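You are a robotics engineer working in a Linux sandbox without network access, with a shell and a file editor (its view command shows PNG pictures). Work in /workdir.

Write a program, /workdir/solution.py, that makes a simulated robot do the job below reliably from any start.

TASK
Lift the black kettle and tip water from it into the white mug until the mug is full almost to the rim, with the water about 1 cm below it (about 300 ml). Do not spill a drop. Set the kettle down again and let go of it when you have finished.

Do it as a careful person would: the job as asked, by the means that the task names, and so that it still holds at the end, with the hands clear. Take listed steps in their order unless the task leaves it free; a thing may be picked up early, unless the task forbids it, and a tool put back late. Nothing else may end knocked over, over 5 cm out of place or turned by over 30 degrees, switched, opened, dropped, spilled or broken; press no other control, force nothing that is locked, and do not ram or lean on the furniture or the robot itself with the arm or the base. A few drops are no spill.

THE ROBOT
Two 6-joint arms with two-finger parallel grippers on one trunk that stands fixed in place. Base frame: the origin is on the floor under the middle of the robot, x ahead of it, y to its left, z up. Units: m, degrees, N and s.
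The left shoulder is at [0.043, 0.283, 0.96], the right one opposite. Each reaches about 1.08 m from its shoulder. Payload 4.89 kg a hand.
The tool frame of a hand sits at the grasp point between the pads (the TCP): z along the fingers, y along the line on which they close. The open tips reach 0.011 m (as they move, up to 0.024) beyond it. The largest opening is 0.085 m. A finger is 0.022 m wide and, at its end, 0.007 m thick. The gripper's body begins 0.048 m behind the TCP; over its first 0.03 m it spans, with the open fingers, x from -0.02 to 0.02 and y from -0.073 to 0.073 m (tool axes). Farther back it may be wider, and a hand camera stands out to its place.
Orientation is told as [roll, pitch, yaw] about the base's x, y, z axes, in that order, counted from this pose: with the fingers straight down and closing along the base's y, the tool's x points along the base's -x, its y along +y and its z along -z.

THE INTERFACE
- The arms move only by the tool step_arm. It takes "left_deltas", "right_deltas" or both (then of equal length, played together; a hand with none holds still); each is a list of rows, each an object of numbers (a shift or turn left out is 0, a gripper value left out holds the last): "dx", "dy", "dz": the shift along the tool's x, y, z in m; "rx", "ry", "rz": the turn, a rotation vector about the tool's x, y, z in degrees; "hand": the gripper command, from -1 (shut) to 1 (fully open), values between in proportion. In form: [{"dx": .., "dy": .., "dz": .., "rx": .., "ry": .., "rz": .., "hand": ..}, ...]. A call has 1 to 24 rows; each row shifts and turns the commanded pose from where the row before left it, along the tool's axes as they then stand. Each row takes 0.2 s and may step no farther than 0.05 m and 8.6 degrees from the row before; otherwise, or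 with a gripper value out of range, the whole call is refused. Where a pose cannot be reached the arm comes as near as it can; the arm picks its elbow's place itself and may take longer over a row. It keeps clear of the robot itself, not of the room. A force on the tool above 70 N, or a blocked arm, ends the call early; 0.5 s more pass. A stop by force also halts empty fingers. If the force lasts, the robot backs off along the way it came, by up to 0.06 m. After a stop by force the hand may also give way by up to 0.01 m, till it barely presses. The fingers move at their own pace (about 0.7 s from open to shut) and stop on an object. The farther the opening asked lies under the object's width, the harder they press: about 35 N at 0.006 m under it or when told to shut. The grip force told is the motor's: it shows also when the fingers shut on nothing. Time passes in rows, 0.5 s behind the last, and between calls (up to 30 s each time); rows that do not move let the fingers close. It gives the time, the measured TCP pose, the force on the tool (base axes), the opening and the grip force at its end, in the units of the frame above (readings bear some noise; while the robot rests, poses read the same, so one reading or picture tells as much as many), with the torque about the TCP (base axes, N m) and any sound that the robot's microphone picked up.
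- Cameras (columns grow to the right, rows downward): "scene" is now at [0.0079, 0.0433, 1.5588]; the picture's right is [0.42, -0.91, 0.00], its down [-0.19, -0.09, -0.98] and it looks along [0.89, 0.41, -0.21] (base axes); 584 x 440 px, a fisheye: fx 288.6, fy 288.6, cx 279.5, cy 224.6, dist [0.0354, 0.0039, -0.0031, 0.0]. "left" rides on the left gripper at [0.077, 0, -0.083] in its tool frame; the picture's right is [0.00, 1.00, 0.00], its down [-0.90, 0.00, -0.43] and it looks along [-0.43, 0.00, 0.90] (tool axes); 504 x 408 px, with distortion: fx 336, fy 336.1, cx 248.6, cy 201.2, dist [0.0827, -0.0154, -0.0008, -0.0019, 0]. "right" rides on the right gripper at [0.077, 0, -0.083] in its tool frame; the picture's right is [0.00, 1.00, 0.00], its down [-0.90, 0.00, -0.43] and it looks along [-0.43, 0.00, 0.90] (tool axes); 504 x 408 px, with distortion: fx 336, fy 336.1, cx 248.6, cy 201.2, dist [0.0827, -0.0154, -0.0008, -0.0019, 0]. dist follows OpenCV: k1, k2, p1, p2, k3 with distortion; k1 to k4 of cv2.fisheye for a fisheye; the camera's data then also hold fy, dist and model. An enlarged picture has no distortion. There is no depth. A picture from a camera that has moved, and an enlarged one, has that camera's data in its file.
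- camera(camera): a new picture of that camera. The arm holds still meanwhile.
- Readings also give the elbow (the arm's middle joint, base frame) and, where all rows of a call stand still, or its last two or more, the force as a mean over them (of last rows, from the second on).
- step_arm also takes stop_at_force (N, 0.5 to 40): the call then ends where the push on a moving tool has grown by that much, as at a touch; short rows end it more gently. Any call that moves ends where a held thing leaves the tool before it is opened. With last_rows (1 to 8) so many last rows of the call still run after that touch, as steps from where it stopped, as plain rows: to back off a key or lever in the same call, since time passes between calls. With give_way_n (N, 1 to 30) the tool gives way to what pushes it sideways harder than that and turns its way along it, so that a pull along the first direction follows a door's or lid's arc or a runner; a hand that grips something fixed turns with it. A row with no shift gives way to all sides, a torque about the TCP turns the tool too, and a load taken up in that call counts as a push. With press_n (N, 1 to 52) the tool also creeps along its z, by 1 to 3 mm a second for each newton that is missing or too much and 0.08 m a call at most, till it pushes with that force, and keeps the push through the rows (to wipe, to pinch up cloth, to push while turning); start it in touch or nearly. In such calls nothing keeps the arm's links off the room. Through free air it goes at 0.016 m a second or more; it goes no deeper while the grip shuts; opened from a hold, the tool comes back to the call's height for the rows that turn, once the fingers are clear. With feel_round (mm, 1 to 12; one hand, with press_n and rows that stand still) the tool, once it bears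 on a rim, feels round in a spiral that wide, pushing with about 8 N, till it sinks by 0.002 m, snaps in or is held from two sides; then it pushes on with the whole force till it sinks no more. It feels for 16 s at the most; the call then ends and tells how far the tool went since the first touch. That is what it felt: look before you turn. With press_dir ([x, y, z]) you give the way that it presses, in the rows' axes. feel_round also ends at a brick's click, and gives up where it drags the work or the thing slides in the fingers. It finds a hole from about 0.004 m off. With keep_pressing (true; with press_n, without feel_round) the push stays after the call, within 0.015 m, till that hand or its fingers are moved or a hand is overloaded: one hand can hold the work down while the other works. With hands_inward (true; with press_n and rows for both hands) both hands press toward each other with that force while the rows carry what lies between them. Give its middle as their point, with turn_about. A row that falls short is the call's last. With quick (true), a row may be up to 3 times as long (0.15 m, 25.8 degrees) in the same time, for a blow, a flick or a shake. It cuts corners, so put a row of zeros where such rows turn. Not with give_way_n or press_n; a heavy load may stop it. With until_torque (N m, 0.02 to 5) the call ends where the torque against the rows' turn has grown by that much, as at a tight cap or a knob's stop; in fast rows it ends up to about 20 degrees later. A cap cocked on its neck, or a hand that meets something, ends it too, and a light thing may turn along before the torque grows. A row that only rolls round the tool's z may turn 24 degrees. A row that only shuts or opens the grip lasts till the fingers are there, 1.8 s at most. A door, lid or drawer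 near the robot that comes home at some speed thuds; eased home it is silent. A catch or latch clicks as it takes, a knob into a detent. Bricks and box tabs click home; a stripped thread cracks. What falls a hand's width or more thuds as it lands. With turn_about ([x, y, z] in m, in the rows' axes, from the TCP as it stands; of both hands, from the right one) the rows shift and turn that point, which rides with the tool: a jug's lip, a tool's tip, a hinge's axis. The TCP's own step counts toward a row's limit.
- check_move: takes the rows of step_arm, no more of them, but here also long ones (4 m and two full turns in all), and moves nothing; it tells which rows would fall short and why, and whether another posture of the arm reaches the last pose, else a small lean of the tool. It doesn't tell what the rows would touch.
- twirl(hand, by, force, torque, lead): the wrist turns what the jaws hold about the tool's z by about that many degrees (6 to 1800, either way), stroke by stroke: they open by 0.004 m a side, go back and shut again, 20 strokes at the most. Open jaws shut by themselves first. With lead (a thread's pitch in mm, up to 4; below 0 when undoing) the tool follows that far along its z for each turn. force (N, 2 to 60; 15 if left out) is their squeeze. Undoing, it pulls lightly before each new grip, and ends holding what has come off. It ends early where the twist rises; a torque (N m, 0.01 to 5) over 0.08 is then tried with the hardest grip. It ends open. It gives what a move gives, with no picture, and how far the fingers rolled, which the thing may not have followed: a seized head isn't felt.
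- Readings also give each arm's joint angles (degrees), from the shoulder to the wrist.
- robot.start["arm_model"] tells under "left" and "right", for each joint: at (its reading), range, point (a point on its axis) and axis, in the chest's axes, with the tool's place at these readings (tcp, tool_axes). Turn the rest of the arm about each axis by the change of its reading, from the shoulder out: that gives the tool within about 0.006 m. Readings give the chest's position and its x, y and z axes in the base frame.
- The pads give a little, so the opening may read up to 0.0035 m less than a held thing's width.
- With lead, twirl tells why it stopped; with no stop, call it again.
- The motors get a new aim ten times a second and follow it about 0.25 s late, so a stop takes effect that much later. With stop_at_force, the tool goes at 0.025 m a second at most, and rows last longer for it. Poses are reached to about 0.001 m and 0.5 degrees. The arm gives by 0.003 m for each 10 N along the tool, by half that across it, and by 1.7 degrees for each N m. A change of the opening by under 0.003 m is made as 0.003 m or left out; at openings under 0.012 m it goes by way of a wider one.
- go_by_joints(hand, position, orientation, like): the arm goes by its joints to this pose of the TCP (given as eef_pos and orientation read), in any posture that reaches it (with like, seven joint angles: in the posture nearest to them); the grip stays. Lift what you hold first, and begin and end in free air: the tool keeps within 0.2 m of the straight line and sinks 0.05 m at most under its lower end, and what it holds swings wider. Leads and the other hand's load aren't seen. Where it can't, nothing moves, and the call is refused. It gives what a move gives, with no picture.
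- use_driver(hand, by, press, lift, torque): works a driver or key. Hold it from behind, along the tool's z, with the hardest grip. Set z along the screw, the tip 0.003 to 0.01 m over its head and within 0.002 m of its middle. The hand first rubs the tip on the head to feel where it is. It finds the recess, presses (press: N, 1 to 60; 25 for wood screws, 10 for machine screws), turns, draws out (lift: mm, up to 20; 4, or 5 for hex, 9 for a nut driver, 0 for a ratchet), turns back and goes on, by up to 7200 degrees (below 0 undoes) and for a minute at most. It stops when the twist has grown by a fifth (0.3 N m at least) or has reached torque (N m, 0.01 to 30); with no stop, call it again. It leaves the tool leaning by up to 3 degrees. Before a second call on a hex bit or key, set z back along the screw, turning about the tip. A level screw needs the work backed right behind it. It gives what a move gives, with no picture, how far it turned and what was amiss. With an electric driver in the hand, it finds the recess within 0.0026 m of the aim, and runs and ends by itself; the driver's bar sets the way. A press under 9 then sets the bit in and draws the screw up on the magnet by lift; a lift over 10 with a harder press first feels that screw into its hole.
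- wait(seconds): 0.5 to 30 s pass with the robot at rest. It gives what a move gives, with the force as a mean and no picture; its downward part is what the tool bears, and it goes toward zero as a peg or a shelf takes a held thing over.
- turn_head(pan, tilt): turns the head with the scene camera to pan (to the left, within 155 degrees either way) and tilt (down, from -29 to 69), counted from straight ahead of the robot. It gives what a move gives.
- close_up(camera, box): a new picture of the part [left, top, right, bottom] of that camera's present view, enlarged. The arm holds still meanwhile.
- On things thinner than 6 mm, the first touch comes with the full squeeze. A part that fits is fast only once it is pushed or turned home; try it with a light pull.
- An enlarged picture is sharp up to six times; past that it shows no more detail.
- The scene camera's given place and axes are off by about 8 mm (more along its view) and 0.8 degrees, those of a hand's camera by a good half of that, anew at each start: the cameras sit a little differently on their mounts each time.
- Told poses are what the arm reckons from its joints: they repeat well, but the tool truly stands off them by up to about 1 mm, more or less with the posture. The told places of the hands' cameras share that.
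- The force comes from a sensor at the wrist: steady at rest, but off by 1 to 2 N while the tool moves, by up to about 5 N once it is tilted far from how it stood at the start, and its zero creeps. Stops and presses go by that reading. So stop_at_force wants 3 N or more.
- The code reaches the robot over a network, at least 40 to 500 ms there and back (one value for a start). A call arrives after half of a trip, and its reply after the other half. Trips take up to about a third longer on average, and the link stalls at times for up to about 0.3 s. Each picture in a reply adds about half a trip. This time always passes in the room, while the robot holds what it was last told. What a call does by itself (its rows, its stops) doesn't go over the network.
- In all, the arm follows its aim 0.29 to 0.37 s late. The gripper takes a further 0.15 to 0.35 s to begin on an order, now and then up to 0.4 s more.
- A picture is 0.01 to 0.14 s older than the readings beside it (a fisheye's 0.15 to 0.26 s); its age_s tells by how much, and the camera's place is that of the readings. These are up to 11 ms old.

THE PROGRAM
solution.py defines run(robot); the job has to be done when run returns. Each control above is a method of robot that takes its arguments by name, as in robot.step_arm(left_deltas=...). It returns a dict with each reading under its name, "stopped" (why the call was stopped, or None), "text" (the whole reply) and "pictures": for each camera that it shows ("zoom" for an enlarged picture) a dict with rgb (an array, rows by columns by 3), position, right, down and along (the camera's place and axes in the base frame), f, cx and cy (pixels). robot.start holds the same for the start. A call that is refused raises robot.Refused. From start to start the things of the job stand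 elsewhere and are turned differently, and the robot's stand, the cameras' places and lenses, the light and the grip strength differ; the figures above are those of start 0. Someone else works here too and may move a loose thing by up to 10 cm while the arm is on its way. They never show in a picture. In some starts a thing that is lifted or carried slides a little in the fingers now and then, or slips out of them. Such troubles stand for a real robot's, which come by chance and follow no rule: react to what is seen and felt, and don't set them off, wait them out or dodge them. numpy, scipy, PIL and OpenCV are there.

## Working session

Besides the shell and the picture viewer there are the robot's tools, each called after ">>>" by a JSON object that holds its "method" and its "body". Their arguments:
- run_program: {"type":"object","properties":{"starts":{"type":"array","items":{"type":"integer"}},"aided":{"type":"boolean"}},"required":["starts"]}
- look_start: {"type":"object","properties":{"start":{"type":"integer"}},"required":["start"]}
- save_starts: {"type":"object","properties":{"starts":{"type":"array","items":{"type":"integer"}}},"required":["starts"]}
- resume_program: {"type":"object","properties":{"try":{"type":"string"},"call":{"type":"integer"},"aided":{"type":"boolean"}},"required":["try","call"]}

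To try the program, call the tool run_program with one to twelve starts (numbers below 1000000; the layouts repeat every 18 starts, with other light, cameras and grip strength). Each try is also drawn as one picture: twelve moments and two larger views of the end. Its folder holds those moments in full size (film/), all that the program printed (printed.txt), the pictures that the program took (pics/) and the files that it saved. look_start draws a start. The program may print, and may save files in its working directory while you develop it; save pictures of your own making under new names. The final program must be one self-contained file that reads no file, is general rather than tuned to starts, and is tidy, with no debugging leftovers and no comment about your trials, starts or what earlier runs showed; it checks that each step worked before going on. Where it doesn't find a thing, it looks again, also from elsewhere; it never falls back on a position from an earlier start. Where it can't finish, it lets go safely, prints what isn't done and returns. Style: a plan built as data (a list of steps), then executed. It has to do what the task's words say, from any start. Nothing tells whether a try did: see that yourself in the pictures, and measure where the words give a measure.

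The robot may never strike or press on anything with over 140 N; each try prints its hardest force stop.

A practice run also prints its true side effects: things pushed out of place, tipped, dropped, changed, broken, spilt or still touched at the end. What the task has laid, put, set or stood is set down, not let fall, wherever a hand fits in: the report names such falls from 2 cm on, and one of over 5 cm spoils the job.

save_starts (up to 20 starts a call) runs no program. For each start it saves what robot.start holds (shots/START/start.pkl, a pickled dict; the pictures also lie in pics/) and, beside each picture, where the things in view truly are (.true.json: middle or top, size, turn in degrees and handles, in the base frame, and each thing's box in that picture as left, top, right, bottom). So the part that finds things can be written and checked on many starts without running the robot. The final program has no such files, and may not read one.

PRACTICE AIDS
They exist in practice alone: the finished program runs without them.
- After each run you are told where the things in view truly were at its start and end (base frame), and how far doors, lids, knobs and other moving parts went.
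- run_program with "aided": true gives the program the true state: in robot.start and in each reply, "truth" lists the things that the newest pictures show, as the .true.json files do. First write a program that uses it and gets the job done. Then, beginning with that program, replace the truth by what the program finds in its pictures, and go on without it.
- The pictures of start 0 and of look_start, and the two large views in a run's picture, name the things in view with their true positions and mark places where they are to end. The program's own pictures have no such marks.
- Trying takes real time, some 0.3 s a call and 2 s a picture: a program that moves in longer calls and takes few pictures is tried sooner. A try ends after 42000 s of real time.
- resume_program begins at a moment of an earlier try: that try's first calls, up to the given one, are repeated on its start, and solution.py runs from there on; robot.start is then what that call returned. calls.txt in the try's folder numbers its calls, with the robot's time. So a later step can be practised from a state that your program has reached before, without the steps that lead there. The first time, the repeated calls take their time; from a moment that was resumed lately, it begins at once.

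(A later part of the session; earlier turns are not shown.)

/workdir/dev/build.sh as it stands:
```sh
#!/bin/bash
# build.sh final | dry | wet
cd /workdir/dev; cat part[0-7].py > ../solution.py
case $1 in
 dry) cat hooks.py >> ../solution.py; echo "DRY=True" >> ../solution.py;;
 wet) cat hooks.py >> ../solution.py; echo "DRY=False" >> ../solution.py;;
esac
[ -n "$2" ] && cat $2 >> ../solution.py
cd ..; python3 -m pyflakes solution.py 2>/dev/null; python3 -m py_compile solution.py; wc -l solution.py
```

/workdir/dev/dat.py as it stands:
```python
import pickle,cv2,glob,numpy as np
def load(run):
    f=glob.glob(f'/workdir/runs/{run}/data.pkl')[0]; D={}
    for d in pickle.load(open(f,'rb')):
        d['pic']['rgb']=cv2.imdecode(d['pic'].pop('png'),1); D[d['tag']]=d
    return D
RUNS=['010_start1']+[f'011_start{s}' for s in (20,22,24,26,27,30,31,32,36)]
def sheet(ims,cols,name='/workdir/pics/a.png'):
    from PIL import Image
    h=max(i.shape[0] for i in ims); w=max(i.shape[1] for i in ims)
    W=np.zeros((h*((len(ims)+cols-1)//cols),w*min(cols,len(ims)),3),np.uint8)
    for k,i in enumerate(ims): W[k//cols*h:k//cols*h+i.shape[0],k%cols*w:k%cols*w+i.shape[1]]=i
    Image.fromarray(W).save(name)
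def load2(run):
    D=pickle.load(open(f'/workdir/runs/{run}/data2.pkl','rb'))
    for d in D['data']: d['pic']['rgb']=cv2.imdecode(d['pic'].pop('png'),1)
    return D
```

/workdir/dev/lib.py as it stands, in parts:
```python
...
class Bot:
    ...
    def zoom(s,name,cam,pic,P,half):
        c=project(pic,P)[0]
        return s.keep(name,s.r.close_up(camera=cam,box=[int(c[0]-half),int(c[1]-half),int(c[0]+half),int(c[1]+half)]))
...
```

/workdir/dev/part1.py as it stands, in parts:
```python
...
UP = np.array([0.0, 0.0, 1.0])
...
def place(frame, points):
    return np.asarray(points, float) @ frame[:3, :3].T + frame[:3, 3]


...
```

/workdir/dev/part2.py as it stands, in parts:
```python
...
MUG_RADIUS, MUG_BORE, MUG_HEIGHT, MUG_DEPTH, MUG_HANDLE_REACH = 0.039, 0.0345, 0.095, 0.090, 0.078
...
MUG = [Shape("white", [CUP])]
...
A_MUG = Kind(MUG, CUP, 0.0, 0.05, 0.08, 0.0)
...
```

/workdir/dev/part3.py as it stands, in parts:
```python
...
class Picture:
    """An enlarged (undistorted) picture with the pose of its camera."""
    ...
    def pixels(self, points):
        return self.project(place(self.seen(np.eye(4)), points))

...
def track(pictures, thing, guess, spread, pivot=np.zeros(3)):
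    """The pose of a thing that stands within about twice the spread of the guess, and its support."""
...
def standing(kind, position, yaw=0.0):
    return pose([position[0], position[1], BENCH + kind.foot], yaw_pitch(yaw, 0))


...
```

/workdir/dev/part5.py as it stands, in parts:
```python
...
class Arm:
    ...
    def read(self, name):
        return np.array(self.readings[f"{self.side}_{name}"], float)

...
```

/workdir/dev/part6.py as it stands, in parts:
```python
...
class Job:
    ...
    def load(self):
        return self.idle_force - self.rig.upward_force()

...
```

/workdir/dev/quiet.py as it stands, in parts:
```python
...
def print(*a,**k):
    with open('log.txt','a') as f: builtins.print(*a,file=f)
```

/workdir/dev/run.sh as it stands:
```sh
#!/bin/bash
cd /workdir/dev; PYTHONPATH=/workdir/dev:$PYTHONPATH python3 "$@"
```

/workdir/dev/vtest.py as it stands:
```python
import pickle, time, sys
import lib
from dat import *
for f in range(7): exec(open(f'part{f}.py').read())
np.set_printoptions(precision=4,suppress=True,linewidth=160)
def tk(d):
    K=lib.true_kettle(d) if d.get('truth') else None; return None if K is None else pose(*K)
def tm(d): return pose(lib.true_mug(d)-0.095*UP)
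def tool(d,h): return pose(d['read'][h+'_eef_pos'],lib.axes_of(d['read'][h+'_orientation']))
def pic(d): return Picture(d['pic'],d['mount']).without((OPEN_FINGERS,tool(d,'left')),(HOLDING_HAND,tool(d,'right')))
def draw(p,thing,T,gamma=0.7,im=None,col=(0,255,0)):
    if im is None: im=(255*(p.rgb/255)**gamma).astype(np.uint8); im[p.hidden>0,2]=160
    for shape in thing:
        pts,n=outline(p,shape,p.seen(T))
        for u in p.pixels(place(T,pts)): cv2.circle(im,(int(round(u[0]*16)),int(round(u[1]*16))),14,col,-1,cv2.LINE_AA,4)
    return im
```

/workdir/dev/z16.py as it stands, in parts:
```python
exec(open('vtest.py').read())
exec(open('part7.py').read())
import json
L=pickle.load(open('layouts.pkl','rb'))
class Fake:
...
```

>>> {"method": "run_program", "body": {"starts": [240,241,242,243,244,245,246,247,248,249,250,251]}}

```text
start 240: the program ran to its end; ended at 172 s after 95 calls; force stops 0; side effects: none; picture: runs/025_start240/film.png
truly, at the start (base frame, m): kettle middle [0.98, 0.027, 0.994], turned -90.0 degrees; mug middle [0.823, -0.024, 0.927], turned -74.0 degrees; microwave power dial middle [0.57, 0.347, 1.074], turned to 180.0 degrees (shut 0.0, open 180.0); microwave timer dial middle [0.57, 0.347, 0.977], turned to -0.0 degrees (shut 0.0, open 300.0)
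truly, at the end (base frame, m): kettle middle [0.981, 0.027, 0.994], turned -86.0 degrees; mug middle [0.823, -0.024, 0.927], turned -74.0 degrees; microwave power dial middle [0.57, 0.347, 1.074], turned to 180.0 degrees (shut 0.0, open 180.0); microwave timer dial middle [0.57, 0.347, 0.977], turned to -0.0 degrees (shut 0.0, open 300.0); microwave door middle [0.598, 0.576, 1.021], turned to 0.0 degrees (shut 0.0, open 100.0)
truly, parts that move: microwave power dial turns from 0 (shut) to 180 (open) degrees: 180 at the start, 180 to 180 on the way, 180 at the end; microwave timer dial turns from 0 (shut) to 300 (open) degrees: -0 at the start, -0 to -0 on the way, -0 at the end; microwave door turns from 0 (shut) to 100 (open) degrees: 0 at the start, 0 to 0 on the way, 0 at the end; kettle lid turns from 0 (shut) to 82 (open) degrees: -0 at the start, -0 to -0 on the way, -0 at the end; kettle switch turns from 0 (shut) to 14 (open) degrees: 0 at the start, 0 to 0 on the way, 0 at the end; lunch box lid turns from 0 (shut) to 105 (open) degrees: -0 at the start, -0 to -0 on the way, -0 at the end
Done: the water stands 10 mm under the rim.

start 241: the program ran to its end; ended at 175 s after 95 calls; force stops 0; side effects: none; picture: runs/025_start241/film.png
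truly, at the start (base frame, m): kettle middle [0.98, 0.027, 0.994], turned -90.0 degrees; mug middle [0.714, 0.131, 0.927], turned 165.0 degrees; microwave power dial middle [0.57, 0.347, 1.074], turned to 180.0 degrees (shut 0.0, open 180.0); microwave timer dial middle [0.57, 0.347, 0.977], turned to -0.0 degrees (shut 0.0, open 300.0); microwave door middle [0.598, 0.576, 1.021], turned to 0.0 degrees (shut 0.0, open 100.0)
truly, at the end (base frame, m): kettle middle [0.981, 0.026, 0.994], turned -82.0 degrees; mug middle [0.714, 0.131, 0.927], turned 165.0 degrees; microwave power dial middle [0.57, 0.347, 1.074], turned to 180.0 degrees (shut 0.0, open 180.0); microwave timer dial middle [0.57, 0.347, 0.977], turned to -0.0 degrees (shut 0.0, open 300.0); microwave door middle [0.598, 0.576, 1.021], turned to 0.0 degrees (shut 0.0, open 100.0)
truly, parts that move: microwave power dial turns from 0 (shut) to 180 (open) degrees: 180 at the start, 180 to 180 on the way, 180 at the end; microwave timer dial turns from 0 (shut) to 300 (open) degrees: -0 at the start, -0 to -0 on the way, -0 at the end; microwave door turns from 0 (shut) to 100 (open) degrees: 0 at the start, 0 to 0 on the way, 0 at the end; microwave turntable turns from 0 (shut) to 90 (open) degrees: 0 at the start, 0 to 0 on the way, 0 at the end; kettle lid turns from 0 (shut) to 82 (open) degrees: -0 at the start, -0 to -0 on the way, -0 at the end; kettle switch turns from 0 (shut) to 14 (open) degrees: 0 at the start, 0 to 0 on the way, 0 at the end; worktop joint sample loose half slides from 0 (shut) to 6 (open) mm: -0 at the start, -0 to -0 on the way, -0 at the end
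Done: the water stands 11 mm under the rim.

start 242: the program ran to its end; ended at 183 s after 106 calls; force stops 0; side effects: none; picture: runs/025_start242/film.png
truly, at the start (base frame, m): kettle middle [0.98, 0.027, 0.994], turned -90.0 degrees; mug middle [0.651, 0.0, 0.927], turned -32.0 degrees; microwave power dial middle [0.57, 0.347, 1.074], turned to 180.0 degrees (shut 0.0, open 180.0); microwave timer dial middle [0.57, 0.347, 0.977], turned to -0.0 degrees (shut 0.0, open 300.0); microwave door middle [0.598, 0.576, 1.021], turned to 0.0 degrees (shut 0.0, open 100.0)
truly, at the end (base frame, m): kettle middle [0.983, 0.025, 0.994], turned -85.0 degrees; mug middle [0.651, 0.0, 0.927], turned -32.0 degrees; microwave power dial middle [0.57, 0.347, 1.074], turned to 180.0 degrees (shut 0.0, open 180.0); microwave timer dial middle [0.57, 0.347, 0.977], turned to -0.0 degrees (shut 0.0, open 300.0); microwave door middle [0.598, 0.576, 1.021], turned to 0.0 degrees (shut 0.0, open 100.0)
truly, parts that move: microwave power dial turns from 0 (shut) to 180 (open) degrees: 180 at the start, 180 to 180 on the way, 180 at the end; microwave timer dial turns from 0 (shut) to 300 (open) degrees: -0 at the start, -0 to -0 on the way, -0 at the end; microwave door turns from 0 (shut) to 100 (open) degrees: 0 at the start, 0 to 0 on the way, 0 at the end; kettle switch turns from 0 (shut) to 14 (open) degrees: 0 at the start, 0 to 0 on the way, 0 at the end; kettle lid turns from 0 (shut) to 82 (open) degrees: -0 at the start, -0 to -0 on the way, -0 at the end; microwave turntable turns from 0 (shut) to 90 (open) degrees: 0 at the start, 0 to 0 on the way, 0 at the end
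Done: the water stands 9 mm under the rim.

start 243: the program ran to its end; ended at 158 s after 97 calls; force stops 0; side effects: none; picture: runs/025_start243/film.png
truly, at the start (base frame, m): kettle middle [0.98, 0.077, 0.994], turned -90.0 degrees; mug middle [0.728, 0.058, 0.927], turned 133.0 degrees; mug middle [0.677, -0.24, 0.927], turned 40.0 degrees; microwave power dial middle [0.57, 0.397, 1.074], turned to 180.0 degrees (shut 0.0, open 180.0); mug middle [0.636, -0.37, 0.927], turned 80.0 degrees
truly, at the end (base frame, m): kettle middle [0.98, 0.075, 0.994], turned -86.0 degrees; mug middle [0.728, 0.058, 0.927], turned 133.0 degrees; microwave power dial middle [0.57, 0.397, 1.074], turned to 180.0 degrees (shut 0.0, open 180.0); microwave timer dial middle [0.57, 0.397, 0.977], turned to -0.0 degrees (shut 0.0, open 300.0); microwave door middle [0.598, 0.626, 1.021], turned to 0.0 degrees (shut 0.0, open 100.0)
truly, parts that move: microwave power dial turns from 0 (shut) to 180 (open) degrees: 180 at the start, 180 to 180 on the way, 180 at the end; microwave timer dial turns from 0 (shut) to 300 (open) degrees: -0 at the start, -0 to -0 on the way, -0 at the end; microwave door turns from 0 (shut) to 100 (open) degrees: 0 at the start, 0 to 0 on the way, 0 at the end; kettle lid turns from 0 (shut) to 82 (open) degrees: -0 at the start, -0 to -0 on the way, -0 at the end; kettle switch turns from 0 (shut) to 14 (open) degrees: 0 at the start, 0 to 0 on the way, 0 at the end
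Done: the water stands 10 mm under the rim.

start 244: the program ran to its end; ended at 154 s after 101 calls; force stops 0; side effects: none; picture: runs/025_start244/film.png
truly, at the start (base frame, m): kettle middle [1.03, 0.027, 0.994], turned -90.0 degrees; mug middle [0.735, 0.071, 0.927], turned 121.0 degrees; microwave power dial middle [0.62, 0.347, 1.074], turned to 180.0 degrees (shut 0.0, open 180.0)
truly, at the end (base frame, m): kettle middle [1.03, 0.027, 0.994], turned -86.0 degrees; mug middle [0.735, 0.071, 0.927], turned 121.0 degrees; microwave power dial middle [0.62, 0.347, 1.074], turned to 180.0 degrees (shut 0.0, open 180.0); microwave timer dial middle [0.62, 0.347, 0.977], turned to -0.0 degrees (shut 0.0, open 300.0); microwave door middle [0.648, 0.576, 1.021], turned to 0.0 degrees (shut 0.0, open 100.0)
truly, parts that move: microwave power dial turns from 0 (shut) to 180 (open) degrees: 180 at the start, 180 to 180 on the way, 180 at the end; microwave timer dial turns from 0 (shut) to 300 (open) degrees: -0 at the start, -0 to -0 on the way, -0 at the end; microwave door turns from 0 (shut) to 100 (open) degrees: 0 at the start, 0 to 0 on the way, 0 at the end; kettle lid turns from 0 (shut) to 82 (open) degrees: -0 at the start, -0 to -0 on the way, -0 at the end; kettle switch turns from 0 (shut) to 14 (open) degrees: 0 at the start, 0 to 0 on the way, 0 at the end; microwave turntable turns from 0 (shut) to 90 (open) degrees: 0 at the start, 0 to 0 on the way, 0 at the end
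Done: the water stands 10 mm under the rim.

start 245: the program ran to its end; ended at 158 s after 99 calls; force stops 0; side effects: none; picture: runs/025_start245/film.png
truly, at the start (base frame, m): kettle middle [0.98, 0.027, 0.994], turned -90.0 degrees; mug middle [0.791, -0.007, 0.927], turned 60.0 degrees; microwave power dial middle [0.57, 0.347, 1.074], turned to 180.0 degrees (shut 0.0, open 180.0); microwave timer dial middle [0.57, 0.347, 0.977], turned to -0.0 degrees (shut 0.0, open 300.0)
truly, at the end (base frame, m): kettle middle [0.982, 0.026, 0.994], turned -87.0 degrees; mug middle [0.791, -0.007, 0.927], turned 60.0 degrees; microwave power dial middle [0.57, 0.347, 1.074], turned to 180.0 degrees (shut 0.0, open 180.0); microwave timer dial middle [0.57, 0.347, 0.977], turned to -0.0 degrees (shut 0.0, open 300.0); microwave door middle [0.598, 0.576, 1.021], turned to 0.0 degrees (shut 0.0, open 100.0)
truly, parts that move: microwave power dial turns from 0 (shut) to 180 (open) degrees: 180 at the start, 180 to 180 on the way, 180 at the end; microwave timer dial turns from 0 (shut) to 300 (open) degrees: -0 at the start, -0 to -0 on the way, -0 at the end; microwave door turns from 0 (shut) to 100 (open) degrees: 0 at the start, 0 to 0 on the way, 0 at the end; kettle lid turns from 0 (shut) to 82 (open) degrees: -0 at the start, -0 to -0 on the way, -0 at the end; kettle switch turns from 0 (shut) to 14 (open) degrees: 0 at the start, 0 to 0 on the way, 0 at the end; microwave turntable turns from 0 (shut) to 90 (open) degrees: 0 at the start, 0 to 0 on the way, 0 at the end
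Done: the water stands 10 mm under the rim.

start 246: the program ran to its end; ended at 164 s after 99 calls; force stops 0; side effects: none; picture: runs/025_start246/film.png
truly, at the start (base frame, m): kettle middle [1.03, 0.077, 0.994], turned -90.0 degrees; mug middle [0.688, 0.048, 0.927], turned -153.0 degrees; microwave power dial middle [0.62, 0.397, 1.074], turned to 180.0 degrees (shut 0.0, open 180.0)
truly, at the end (base frame, m): kettle middle [1.033, 0.075, 0.994], turned -88.0 degrees; mug middle [0.688, 0.048, 0.927], turned -153.0 degrees; microwave power dial middle [0.62, 0.397, 1.074], turned to 180.0 degrees (shut 0.0, open 180.0); microwave timer dial middle [0.62, 0.397, 0.977], turned to -0.0 degrees (shut 0.0, open 300.0)
truly, parts that move: microwave power dial turns from 0 (shut) to 180 (open) degrees: 180 at the start, 180 to 180 on the way, 180 at the end; microwave timer dial turns from 0 (shut) to 300 (open) degrees: -0 at the start, -0 to -0 on the way, -0 at the end; kettle switch turns from 0 (shut) to 14 (open) degrees: 0 at the start, 0 to 0 on the way, 0 at the end; kettle lid turns from 0 (shut) to 82 (open) degrees: -0 at the start, -0 to -0 on the way, -0 at the end; microwave door turns from 0 (shut) to 100 (open) degrees: 0 at the start, 0 to 0 on the way, 0 at the end
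Done: the water stands 11 mm under the rim.

start 247: the program ran to its end; ended at 161 s after 97 calls; force stops 0; side effects: none; picture: runs/025_start247/film.png
truly, at the start (base frame, m): kettle middle [1.03, -0.023, 0.994], turned -90.0 degrees; mug middle [0.819, -0.048, 0.927], turned -156.0 degrees; microwave power dial middle [0.62, 0.296, 1.074], turned to 180.0 degrees (shut 0.0, open 180.0); microwave timer dial middle [0.62, 0.296, 0.977], turned to -0.0 degrees (shut 0.0, open 300.0)
truly, at the end (base frame, m): kettle middle [1.031, -0.025, 0.994], turned -87.0 degrees; mug middle [0.819, -0.048, 0.927], turned -156.0 degrees; microwave power dial middle [0.62, 0.296, 1.074], turned to 180.0 degrees (shut 0.0, open 180.0); microwave door middle [0.648, 0.526, 1.021], turned to 0.0 degrees (shut 0.0, open 100.0); microwave timer dial middle [0.62, 0.296, 0.977], turned to -0.0 degrees (shut 0.0, open 300.0)
truly, parts that move: microwave power dial turns from 0 (shut) to 180 (open) degrees: 180 at the start, 180 to 180 on the way, 180 at the end; microwave timer dial turns from 0 (shut) to 300 (open) degrees: -0 at the start, -0 to -0 on the way, -0 at the end; microwave door turns from 0 (shut) to 100 (open) degrees: 0 at the start, 0 to 0 on the way, 0 at the end; kettle lid turns from 0 (shut) to 82 (open) degrees: -0 at the start, -0 to -0 on the way, -0 at the end; kettle switch turns from 0 (shut) to 14 (open) degrees: 0 at the start, 0 to 0 on the way, 0 at the end; microwave turntable turns from 0 (shut) to 90 (open) degrees: 0 at the start, 0 to 0 on the way, 0 at the end; worktop joint sample loose half slides from 0 (shut) to 6 (open) mm: -0 at the start, -0 to -0 on the way, -0 at the end
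Done: the water stands 10 mm under the rim.

start 248: the program ran to its end; ended at 165 s after 99 calls; force stops 0; side effects: none; picture: runs/025_start248/film.png
truly, at the start (base frame, m): kettle middle [0.98, 0.077, 0.994], turned -90.0 degrees; mug middle [0.725, -0.074, 0.927], turned 157.0 degrees; microwave power dial middle [0.57, 0.397, 1.074], turned to 180.0 degrees (shut 0.0, open 180.0)
truly, at the end (base frame, m): kettle middle [0.981, 0.076, 0.994], turned -87.0 degrees; mug middle [0.725, -0.074, 0.927], turned 157.0 degrees; microwave power dial middle [0.57, 0.397, 1.074], turned to 180.0 degrees (shut 0.0, open 180.0); microwave timer dial middle [0.57, 0.397, 0.977], turned to -0.0 degrees (shut 0.0, open 300.0); microwave door middle [0.598, 0.626, 1.021], turned to 0.0 degrees (shut 0.0, open 100.0)
truly, parts that move: microwave power dial turns from 0 (shut) to 180 (open) degrees: 180 at the start, 180 to 180 on the way, 180 at the end; microwave timer dial turns from 0 (shut) to 300 (open) degrees: -0 at the start, -0 to -0 on the way, -0 at the end; microwave door turns from 0 (shut) to 100 (open) degrees: 0 at the start, 0 to 0 on the way, 0 at the end; kettle switch turns from 0 (shut) to 14 (open) degrees: 0 at the start, 0 to 0 on the way, 0 at the end; kettle lid turns from 0 (shut) to 82 (open) degrees: -0 at the start, -0 to -0 on the way, -0 at the end
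Done: the water stands 10 mm under the rim.

start 249: the program ran to its end; ended at 181 s after 104 calls; force stops 0; side effects: none; picture: runs/025_start249/film.png
truly, at the start (base frame, m): kettle middle [0.98, -0.023, 0.994], turned -90.0 degrees; mug middle [0.685, 0.003, 0.927], turned -24.0 degrees; microwave power dial middle [0.57, 0.296, 1.074], turned to 180.0 degrees (shut 0.0, open 180.0); microwave timer dial middle [0.57, 0.296, 0.977], turned to -0.0 degrees (shut 0.0, open 300.0); microwave door middle [0.598, 0.526, 1.021], turned to 0.0 degrees (shut 0.0, open 100.0)
truly, at the end (base frame, m): kettle middle [0.982, -0.023, 0.994], turned -77.0 degrees; mug middle [0.685, 0.003, 0.927], turned -24.0 degrees; microwave power dial middle [0.57, 0.296, 1.074], turned to 180.0 degrees (shut 0.0, open 180.0); microwave door middle [0.598, 0.526, 1.021], turned to 0.0 degrees (shut 0.0, open 100.0); microwave timer dial middle [0.57, 0.296, 0.977], turned to -0.0 degrees (shut 0.0, open 300.0)
truly, parts that move: microwave power dial turns from 0 (shut) to 180 (open) degrees: 180 at the start, 180 to 180 on the way, 180 at the end; microwave timer dial turns from 0 (shut) to 300 (open) degrees: -0 at the start, -0 to -0 on the way, -0 at the end; microwave door turns from 0 (shut) to 100 (open) degrees: 0 at the start, 0 to 0 on the way, 0 at the end; kettle lid turns from 0 (shut) to 82 (open) degrees: -0 at the start, -0 to -0 on the way, -0 at the end; kettle switch turns from 0 (shut) to 14 (open) degrees: 0 at the start, 0 to 0 on the way, 0 at the end
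Done: the water stands 10 mm under the rim.

start 250: the program ran to its end; ended at 190 s after 95 calls; force stops 0; side effects: none; picture: runs/025_start250/film.png
truly, at the start (base frame, m): kettle middle [0.98, 0.027, 0.994], turned -90.0 degrees; mug middle [0.693, 0.024, 0.927], turned 169.0 degrees; microwave power dial middle [0.57, 0.347, 1.074], turned to 180.0 degrees (shut 0.0, open 180.0); microwave timer dial middle [0.57, 0.347, 0.977], turned to -0.0 degrees (shut 0.0, open 300.0); mug middle [0.669, -0.29, 0.927], turned 40.0 degrees
truly, at the end (base frame, m): kettle middle [0.981, 0.025, 0.994], turned -87.0 degrees; mug middle [0.693, 0.024, 0.927], turned 169.0 degrees; microwave power dial middle [0.57, 0.347, 1.074], turned to 180.0 degrees (shut 0.0, open 180.0); microwave timer dial middle [0.57, 0.347, 0.977], turned to -0.0 degrees (shut 0.0, open 300.0); microwave door middle [0.598, 0.576, 1.021], turned to 0.0 degrees (shut 0.0, open 100.0)
truly, parts that move: microwave power dial turns from 0 (shut) to 180 (open) degrees: 180 at the start, 180 to 180 on the way, 180 at the end; microwave timer dial turns from 0 (shut) to 300 (open) degrees: -0 at the start, -0 to -0 on the way, -0 at the end; microwave door turns from 0 (shut) to 100 (open) degrees: 0 at the start, 0 to 0 on the way, 0 at the end; kettle lid turns from 0 (shut) to 82 (open) degrees: -0 at the start, -0 to -0 on the way, -0 at the end; kettle switch turns from 0 (shut) to 14 (open) degrees: 0 at the start, 0 to 0 on the way, 0 at the end; microwave turntable turns from 0 (shut) to 90 (open) degrees: 0 at the start, 0 to 0 on the way, 0 at the end
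Done: the water stands 10 mm under the rim.

start 251: the program ran to its end; ended at 150 s after 97 calls; force stops 0; side effects: none; picture: runs/025_start251/film.png
truly, at the start (base frame, m): kettle middle [0.98, -0.023, 0.994], turned -90.0 degrees; mug middle [0.765, 0.074, 0.927], turned 108.0 degrees; microwave power dial middle [0.57, 0.296, 1.074], turned to 180.0 degrees (shut 0.0, open 180.0); microwave timer dial middle [0.57, 0.296, 0.977], turned to -0.0 degrees (shut 0.0, open 300.0); microwave door middle [0.598, 0.526, 1.021], turned to 0.0 degrees (shut 0.0, open 100.0)
truly, at the end (base frame, m): kettle middle [0.98, -0.024, 0.994], turned -86.0 degrees; mug middle [0.765, 0.074, 0.927], turned 108.0 degrees; microwave power dial middle [0.57, 0.296, 1.074], turned to 180.0 degrees (shut 0.0, open 180.0); microwave door middle [0.598, 0.526, 1.021], turned to 0.0 degrees (shut 0.0, open 100.0); microwave timer dial middle [0.57, 0.296, 0.977], turned to -0.0 degrees (shut 0.0, open 300.0)
truly, parts that move: microwave power dial turns from 0 (shut) to 180 (open) degrees: 180 at the start, 180 to 180 on the way, 180 at the end; microwave timer dial turns from 0 (shut) to 300 (open) degrees: -0 at the start, -0 to -0 on the way, -0 at the end; microwave door turns from 0 (shut) to 100 (open) degrees: 0 at the start, 0 to 0 on the way, 0 at the end; kettle lid turns from 0 (shut) to 82 (open) degrees: -0 at the start, -0 to -0 on the way, -0 at the end; kettle switch turns from 0 (shut) to 14 (open) degrees: 0 at the start, 0 to 0 on the way, 0 at the end; microwave turntable turns from 0 (shut) to 90 (open) degrees: 0 at the start, 0 to 0 on the way, 0 at the end; worktop joint sample loose half slides from 0 (shut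) to 6 (open) mm: -0 at the start, -0 to -0 on the way, -0 at the end
Done: the water stands 10 mm under the rim.
```

```bash
cd /workdir/dev; md5sum ../solution.py
ls ../runs/025_start249 ../runs/025_start249/pics ../runs/025_start249/film | head -80; cut -c1-150 ../runs/025_start249/calls.txt | sed -n 45,104p; f=$(ls ../runs/025_start249/pics/*.json | head -1); cat $f
```

```text
219f162a4e6396d13514521be4725781  ../solution.py
../runs/025_start249:
calls.txt
film
film.png
pics
printed.txt
solution.py

../runs/025_start249/film:
00_0s.png
01_18s.png
02_30s.png
03_46s.png
04_59s.png
05_77s.png
06_88s.png
07_104s.png
08_120s.png
09_145s.png
10_162s.png
11_181s.png

../runs/025_start249/pics:
000_left.json
000_left.png
000_right.json
000_right.png
000_scene.json
000_scene.png
005_zoom.json
005_zoom.png
008_zoom.json
008_zoom.png
009_zoom.json
009_zoom.png
011_zoom.json
011_zoom.png
012_zoom.json
012_zoom.png
015_zoom.json
015_zoom.png
016_zoom.json
016_zoom.png
018_zoom.json
018_zoom.png
019_zoom.json
019_zoom.png
026_zoom.json
026_zoom.png
027_zoom.json
027_zoom.png
030_zoom.json
030_zoom.png
031_zoom.json
031_zoom.png
042_zoom.json
042_zoom.png
045_zoom.json
045_zoom.png
048_zoom.json
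048_zoom.png
050_zoom.json
050_zoom.png
051_zoom.json
051_zoom.png
059_zoom.json
059_zoom.png
060_zoom.json
060_zoom.png
063_zoom.json
063_zoom.png
065_zoom.json
065_zoom.png
066_zoom.json
066_zoom.png
068_zoom.json
068_zoom.png
072_zoom.json
072_zoom.png
075_zoom.json
45 77.4 s step_arm
46 77.6 s close_up
47 78.1 s close_up
48 82.8 s step_arm
49 83.0 s close_up
50 85.2 s step_arm
51 85.4 s close_up
52 85.9 s close_up
53 87.6 s step_arm
54 87.9 s close_up
55 90.3 s wait
56 92.8 s step_arm
57 93.0 s close_up
58 96.1 s step_arm
59 96.4 s close_up
60 98.5 s step_arm
61 98.7 s close_up
62 100.8 s step_arm
63 101.0 s close_up
64 104.4 s step_arm
65 106.3 s wait
66 106.5 s close_up
67 109.0 s step_arm
68 109.2 s close_up
69 112.3 s step_arm
70 112.6 s close_up
71 114.8 s step_arm
72 115.1 s close_up
73 117.8 s step_arm
74 119.5 s wait
75 119.7 s close_up
76 122.4 s step_arm
77 125.2 s wait
78 128.1 s step_arm
79 131.9 s step_arm
80 135.0 s step_arm
81 141.0 s step_arm
82 144.5 s step_arm
83 144.7 s close_up
84 146.3 s step_arm
85 146.5 s close_up
86 147.1 s close_up
87 149.4 s step_arm
88 152.0 s step_arm
89 153.3 s step_arm
90 153.5 s close_up
91 155.7 s step_arm
92 155.9 s close_up
93 157.3 s step_arm
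94 157.5 s close_up
95 159.1 s step_arm
96 161.9 s step_arm
97 162.1 s close_up
98 165.9 s step_arm
99 168.3 s step_arm
100 169.7 s step_arm
101 171.9 s wait
102 175.2 s step_arm
103 177.2 s step_arm
104 181.3 s step_arm
{"position": [0.3645, 0.1705, 1.3115], "right": [-0.0013, 1.0, -0.0008], "down": [0.9021, 0.0015, 0.4314], "along": [0.4314, -0.0001, -0.9021], "f": 336.0, "cx": 248.6, "cy": 201.2, "fy": 336.1, "dist": [0.0827, -0.0154, -0.0008, -0.0019, 0], "model": "radial", "age_s": 0.034}
```

View /workdir/runs/025_start249/film.png

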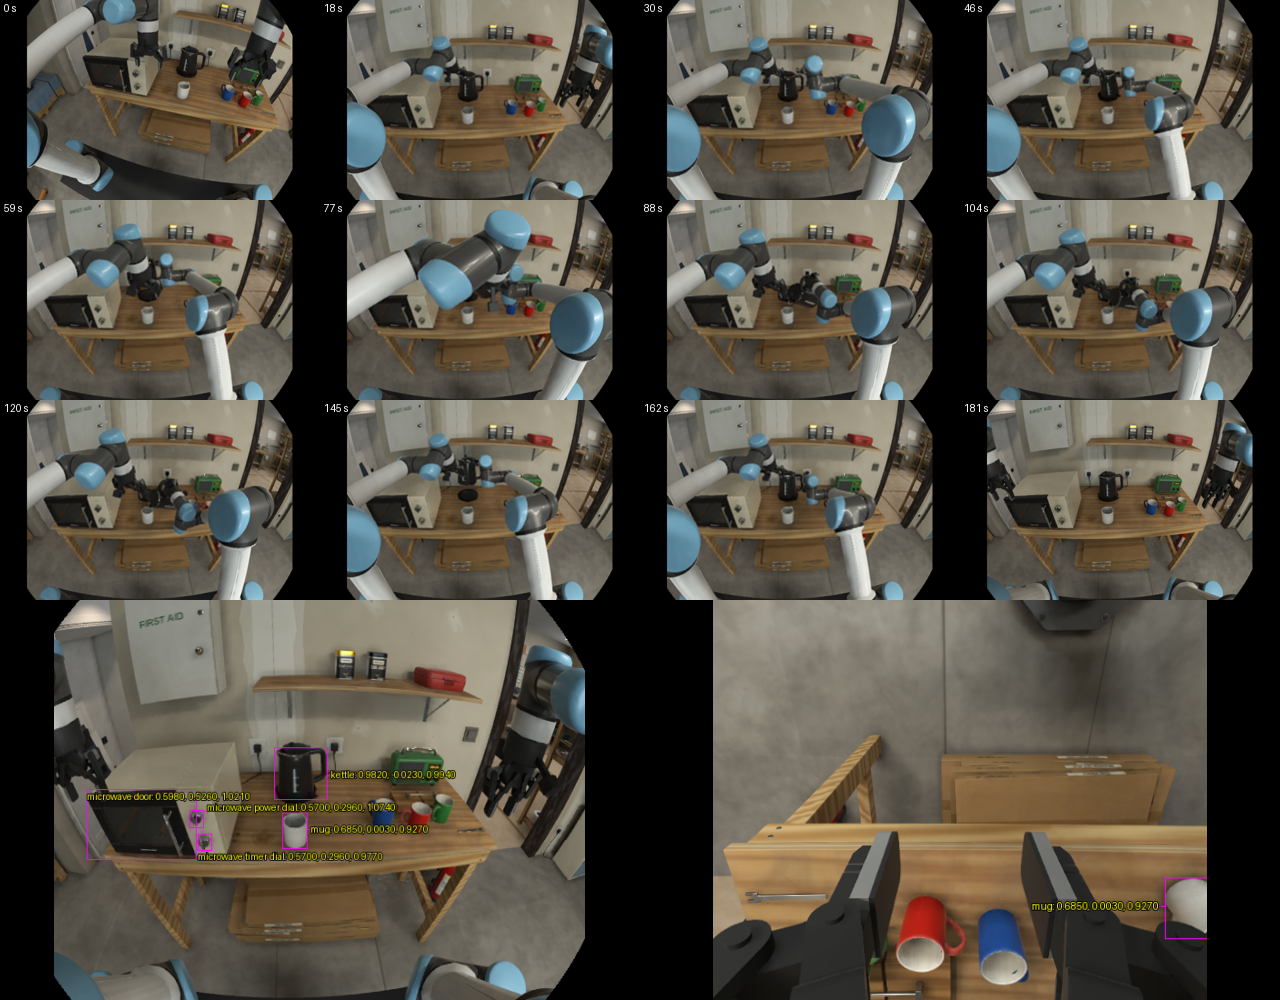

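```bash
cd /workdir/dev; cat > z17.py <<'E'
exec(open('vtest.py').read())
import json
from PIL import Image
L=pickle.load(open('layouts.pkl','rb'))
ims=[]; wide=[]
for r in sorted(glob.glob(f'/workdir/runs/{sys.argv[1]}_start*')):
    s=int(r.split('start')[-1]); J=[(f,json.load(open(f))) for f in sorted(glob.glob(r+'/pics/*zoom.json'))]
    P=np.array([j['position'] for _,j in J]); same=np.linalg.norm(P[:,None]-P[None],axis=2)<0.002
    mug=standing(A_MUG,L[s%18][1]); near=np.abs(np.linalg.norm(P-mug[:3,3]-0.115*UP,axis=1)-0.39)<0.02
    group=np.flatnonzero(same[(same.sum(1)*near).argmax()])
    f,j=J[group[-1]]; j['rgb']=np.array(Image.open(f[:-4]+'png').convert('RGB')); p=Picture(j)
    mug,sup=track([p],MUG,mug,[0.008,0.008,0.004,0.3,0.3,0])
    c=p.pixels(place(mug,[[0,0,0.088]]))[0]; k=370/(0.095*p.f/0.38)
    M=np.array([[-k,0,185+k*c[0]],[0,-k,160+k*c[1]]]); im=cv2.warpAffine(j['rgb'],M,(370,320),flags=cv2.INTER_CUBIC).astype(np.float32)
    im=im/np.percentile(im.reshape(-1,3),93,axis=0); g=im.mean(2,keepdims=True); im=np.ascontiguousarray((235*np.clip(g+1.8*(im-g),0,1.08)).astype(np.uint8))
    eye=place(np.linalg.inv(mug),p.camera[:3,3]); a0=np.arctan2(-eye[1],-eye[0])
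    for d,col in ((0.0,(255,0,0)),(0.010,(0,200,0)),(0.020,(255,160,0))):
        for a in a0+np.radians([-62,-31,0,31,62]):
            u=M@np.r_[p.pixels(place(mug,[[MUG_BORE*np.cos(a),MUG_BORE*np.sin(a),MUG_HEIGHT-d]]))[0],1]; cv2.circle(im,tuple(int(round(v)) for v in u),2,col,-1)
    cv2.putText(im,str(s),(5,310),0,0.8,(255,255,0),2); ims.append(im)
    wide.append(cv2.resize(np.ascontiguousarray(j['rgb'][::-1,::-1]),(378,306),interpolation=cv2.INTER_AREA)); cv2.putText(wide[-1],str(s),(5,300),0,0.8,(255,255,0),2)
    print(s,f[-13:],round(sup,2))
sheet(ims,4); sheet(wide,4,'/workdir/pics/b.png')
E
./run.sh z17.py 025
```

```text
240 085_zoom.json 0.81
241 086_zoom.json 0.86
242 097_zoom.json 0.83
243 087_zoom.json 0.72
244 086_zoom.json 0.79
245 088_zoom.json 0.9
246 086_zoom.json 0.8
247 084_zoom.json 0.84
248 088_zoom.json 0.77
249 095_zoom.json 0.82
250 086_zoom.json 0.72
251 086_zoom.json 0.72
```

View /workdir/pics/a.png

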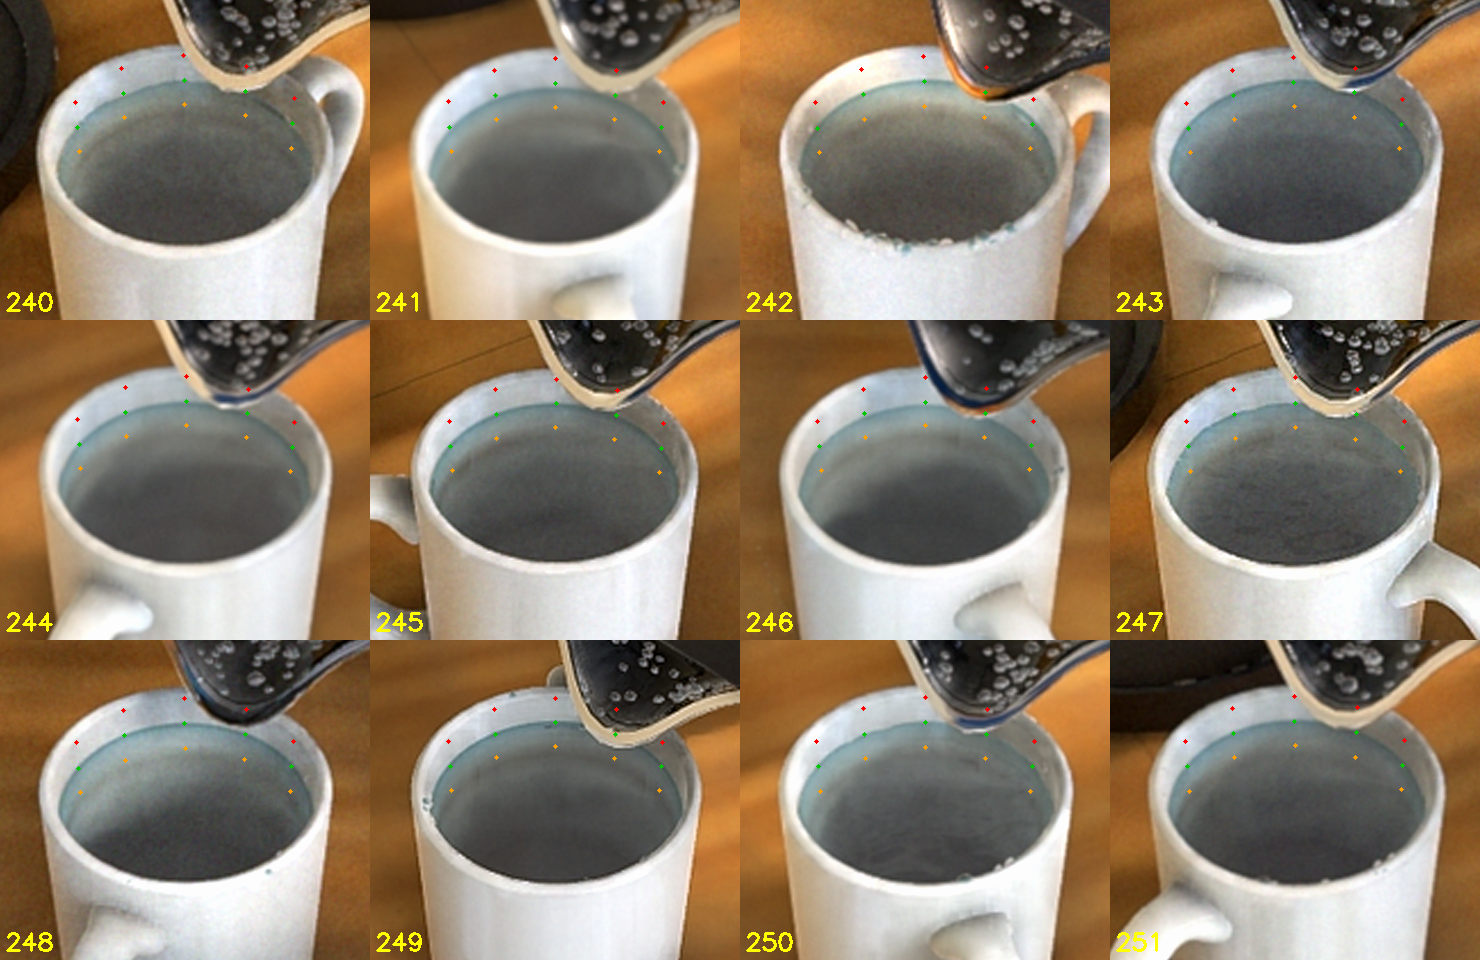

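View /workdir/pics/b.png

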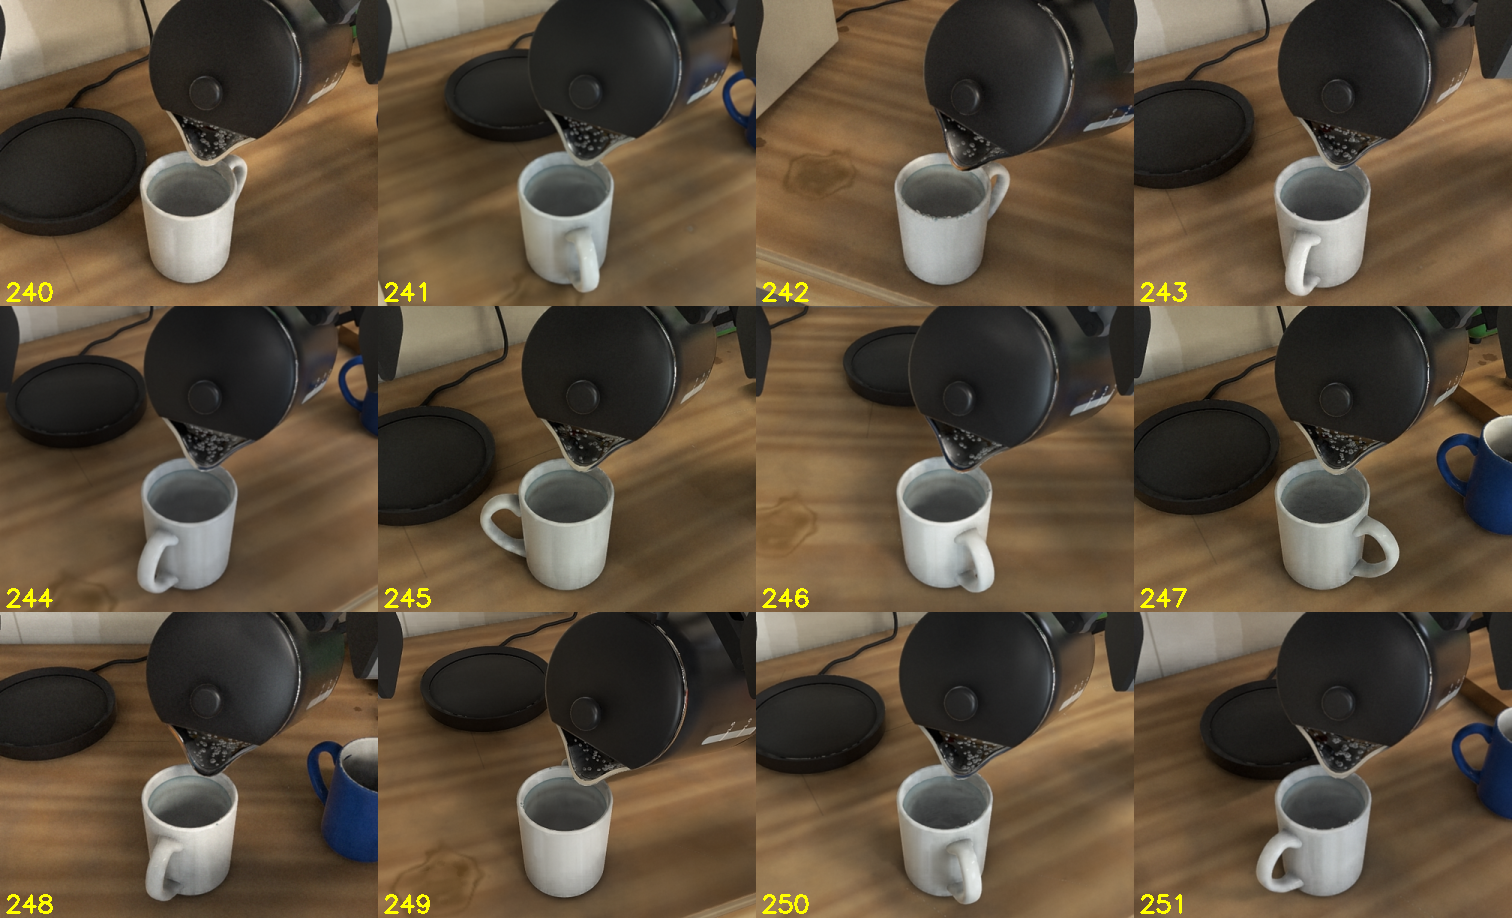

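```bash
cd /workdir/dev; cat > z18.py <<'E'
exec(open('vtest.py').read())
import json
from PIL import Image
L=pickle.load(open('layouts.pkl','rb'))
ims=[]
for r in sys.argv[1:]:
    r='/workdir/runs/'+r
    s=int(r.split('start')[-1]); J=[(f,json.load(open(f))) for f in sorted(glob.glob(r+'/pics/*zoom.json'))]
    P=np.array([j['position'] for _,j in J]); same=np.linalg.norm(P[:,None]-P[None],axis=2)<0.002
    mug=standing(A_MUG,L[s%18][1]); near=np.abs(np.linalg.norm(P-mug[:3,3]-0.115*UP,axis=1)-0.39)<0.02
    group=np.flatnonzero(same[(same.sum(1)*near).argmax()])[2:]
    for g in group[:12]:
        im=np.array(Image.open(J[g][0][:-4]+'png').convert('RGB'))[::-1,::-1]; h,w=im.shape[:2]
        im=np.ascontiguousarray((255*(im[40:350,w//2-125:w//2+125]/255)**0.75).astype(np.uint8)); cv2.putText(im,f'{s} {J[g][0][-13:-10]}',(5,300),0,0.6,(255,255,0),2); ims.append(im)
    while len(ims)%6: ims.append(ims[-1]*0)
sheet(ims,6)
E
./run.sh z18.py 025_start242 025_start249; cut -c1-40 ../runs/025_start242/calls.txt | sed -n 54,80p | tr '\n' ';'
```

```text
54 87.9 s step_arm;55 88.1 s close_up;56 90.5 s wait;57 93.3 s step_arm;58 93.5 s close_up;59 96.7 s step_arm;60 96.9 s close_up;61 99.8 s step_arm;62 100.0 s close_up;63 102.2 s step_arm;64 102.4 s close_up;65 104.5 s step_arm;66 104.7 s close_up;67 106.2 s step_arm;68 106.3 s close_up;69 110.2 s step_arm;70 111.8 s wait;71 112.0 s close_up;72 114.5 s step_arm;73 114.6 s close_up;74 116.5 s step_arm;75 116.7 s close_up;76 121.2 s step_arm;77 122.9 s wait;78 123.0 s close_up;79 125.7 s step_arm;80 128.4 s wait;
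```

View /workdir/pics/a.png

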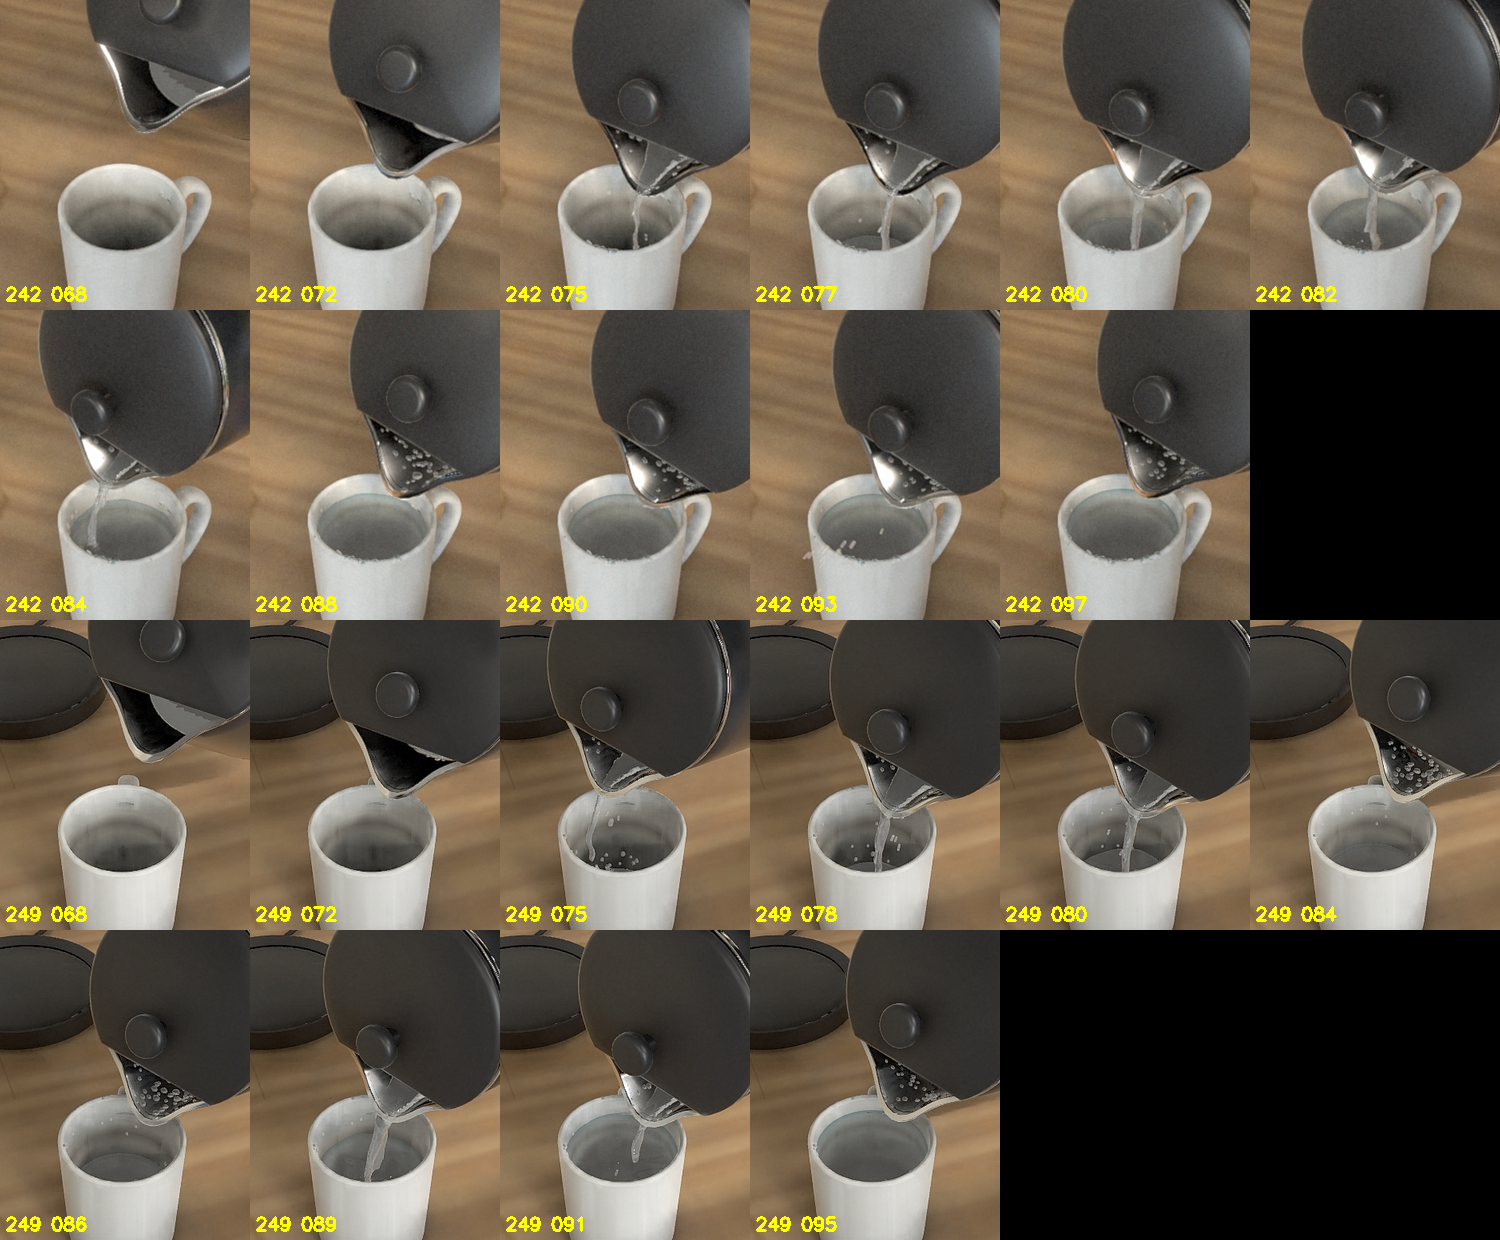

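```bash
cd /workdir/dev
./build.sh wet
```

```text
1312 solution.py
```

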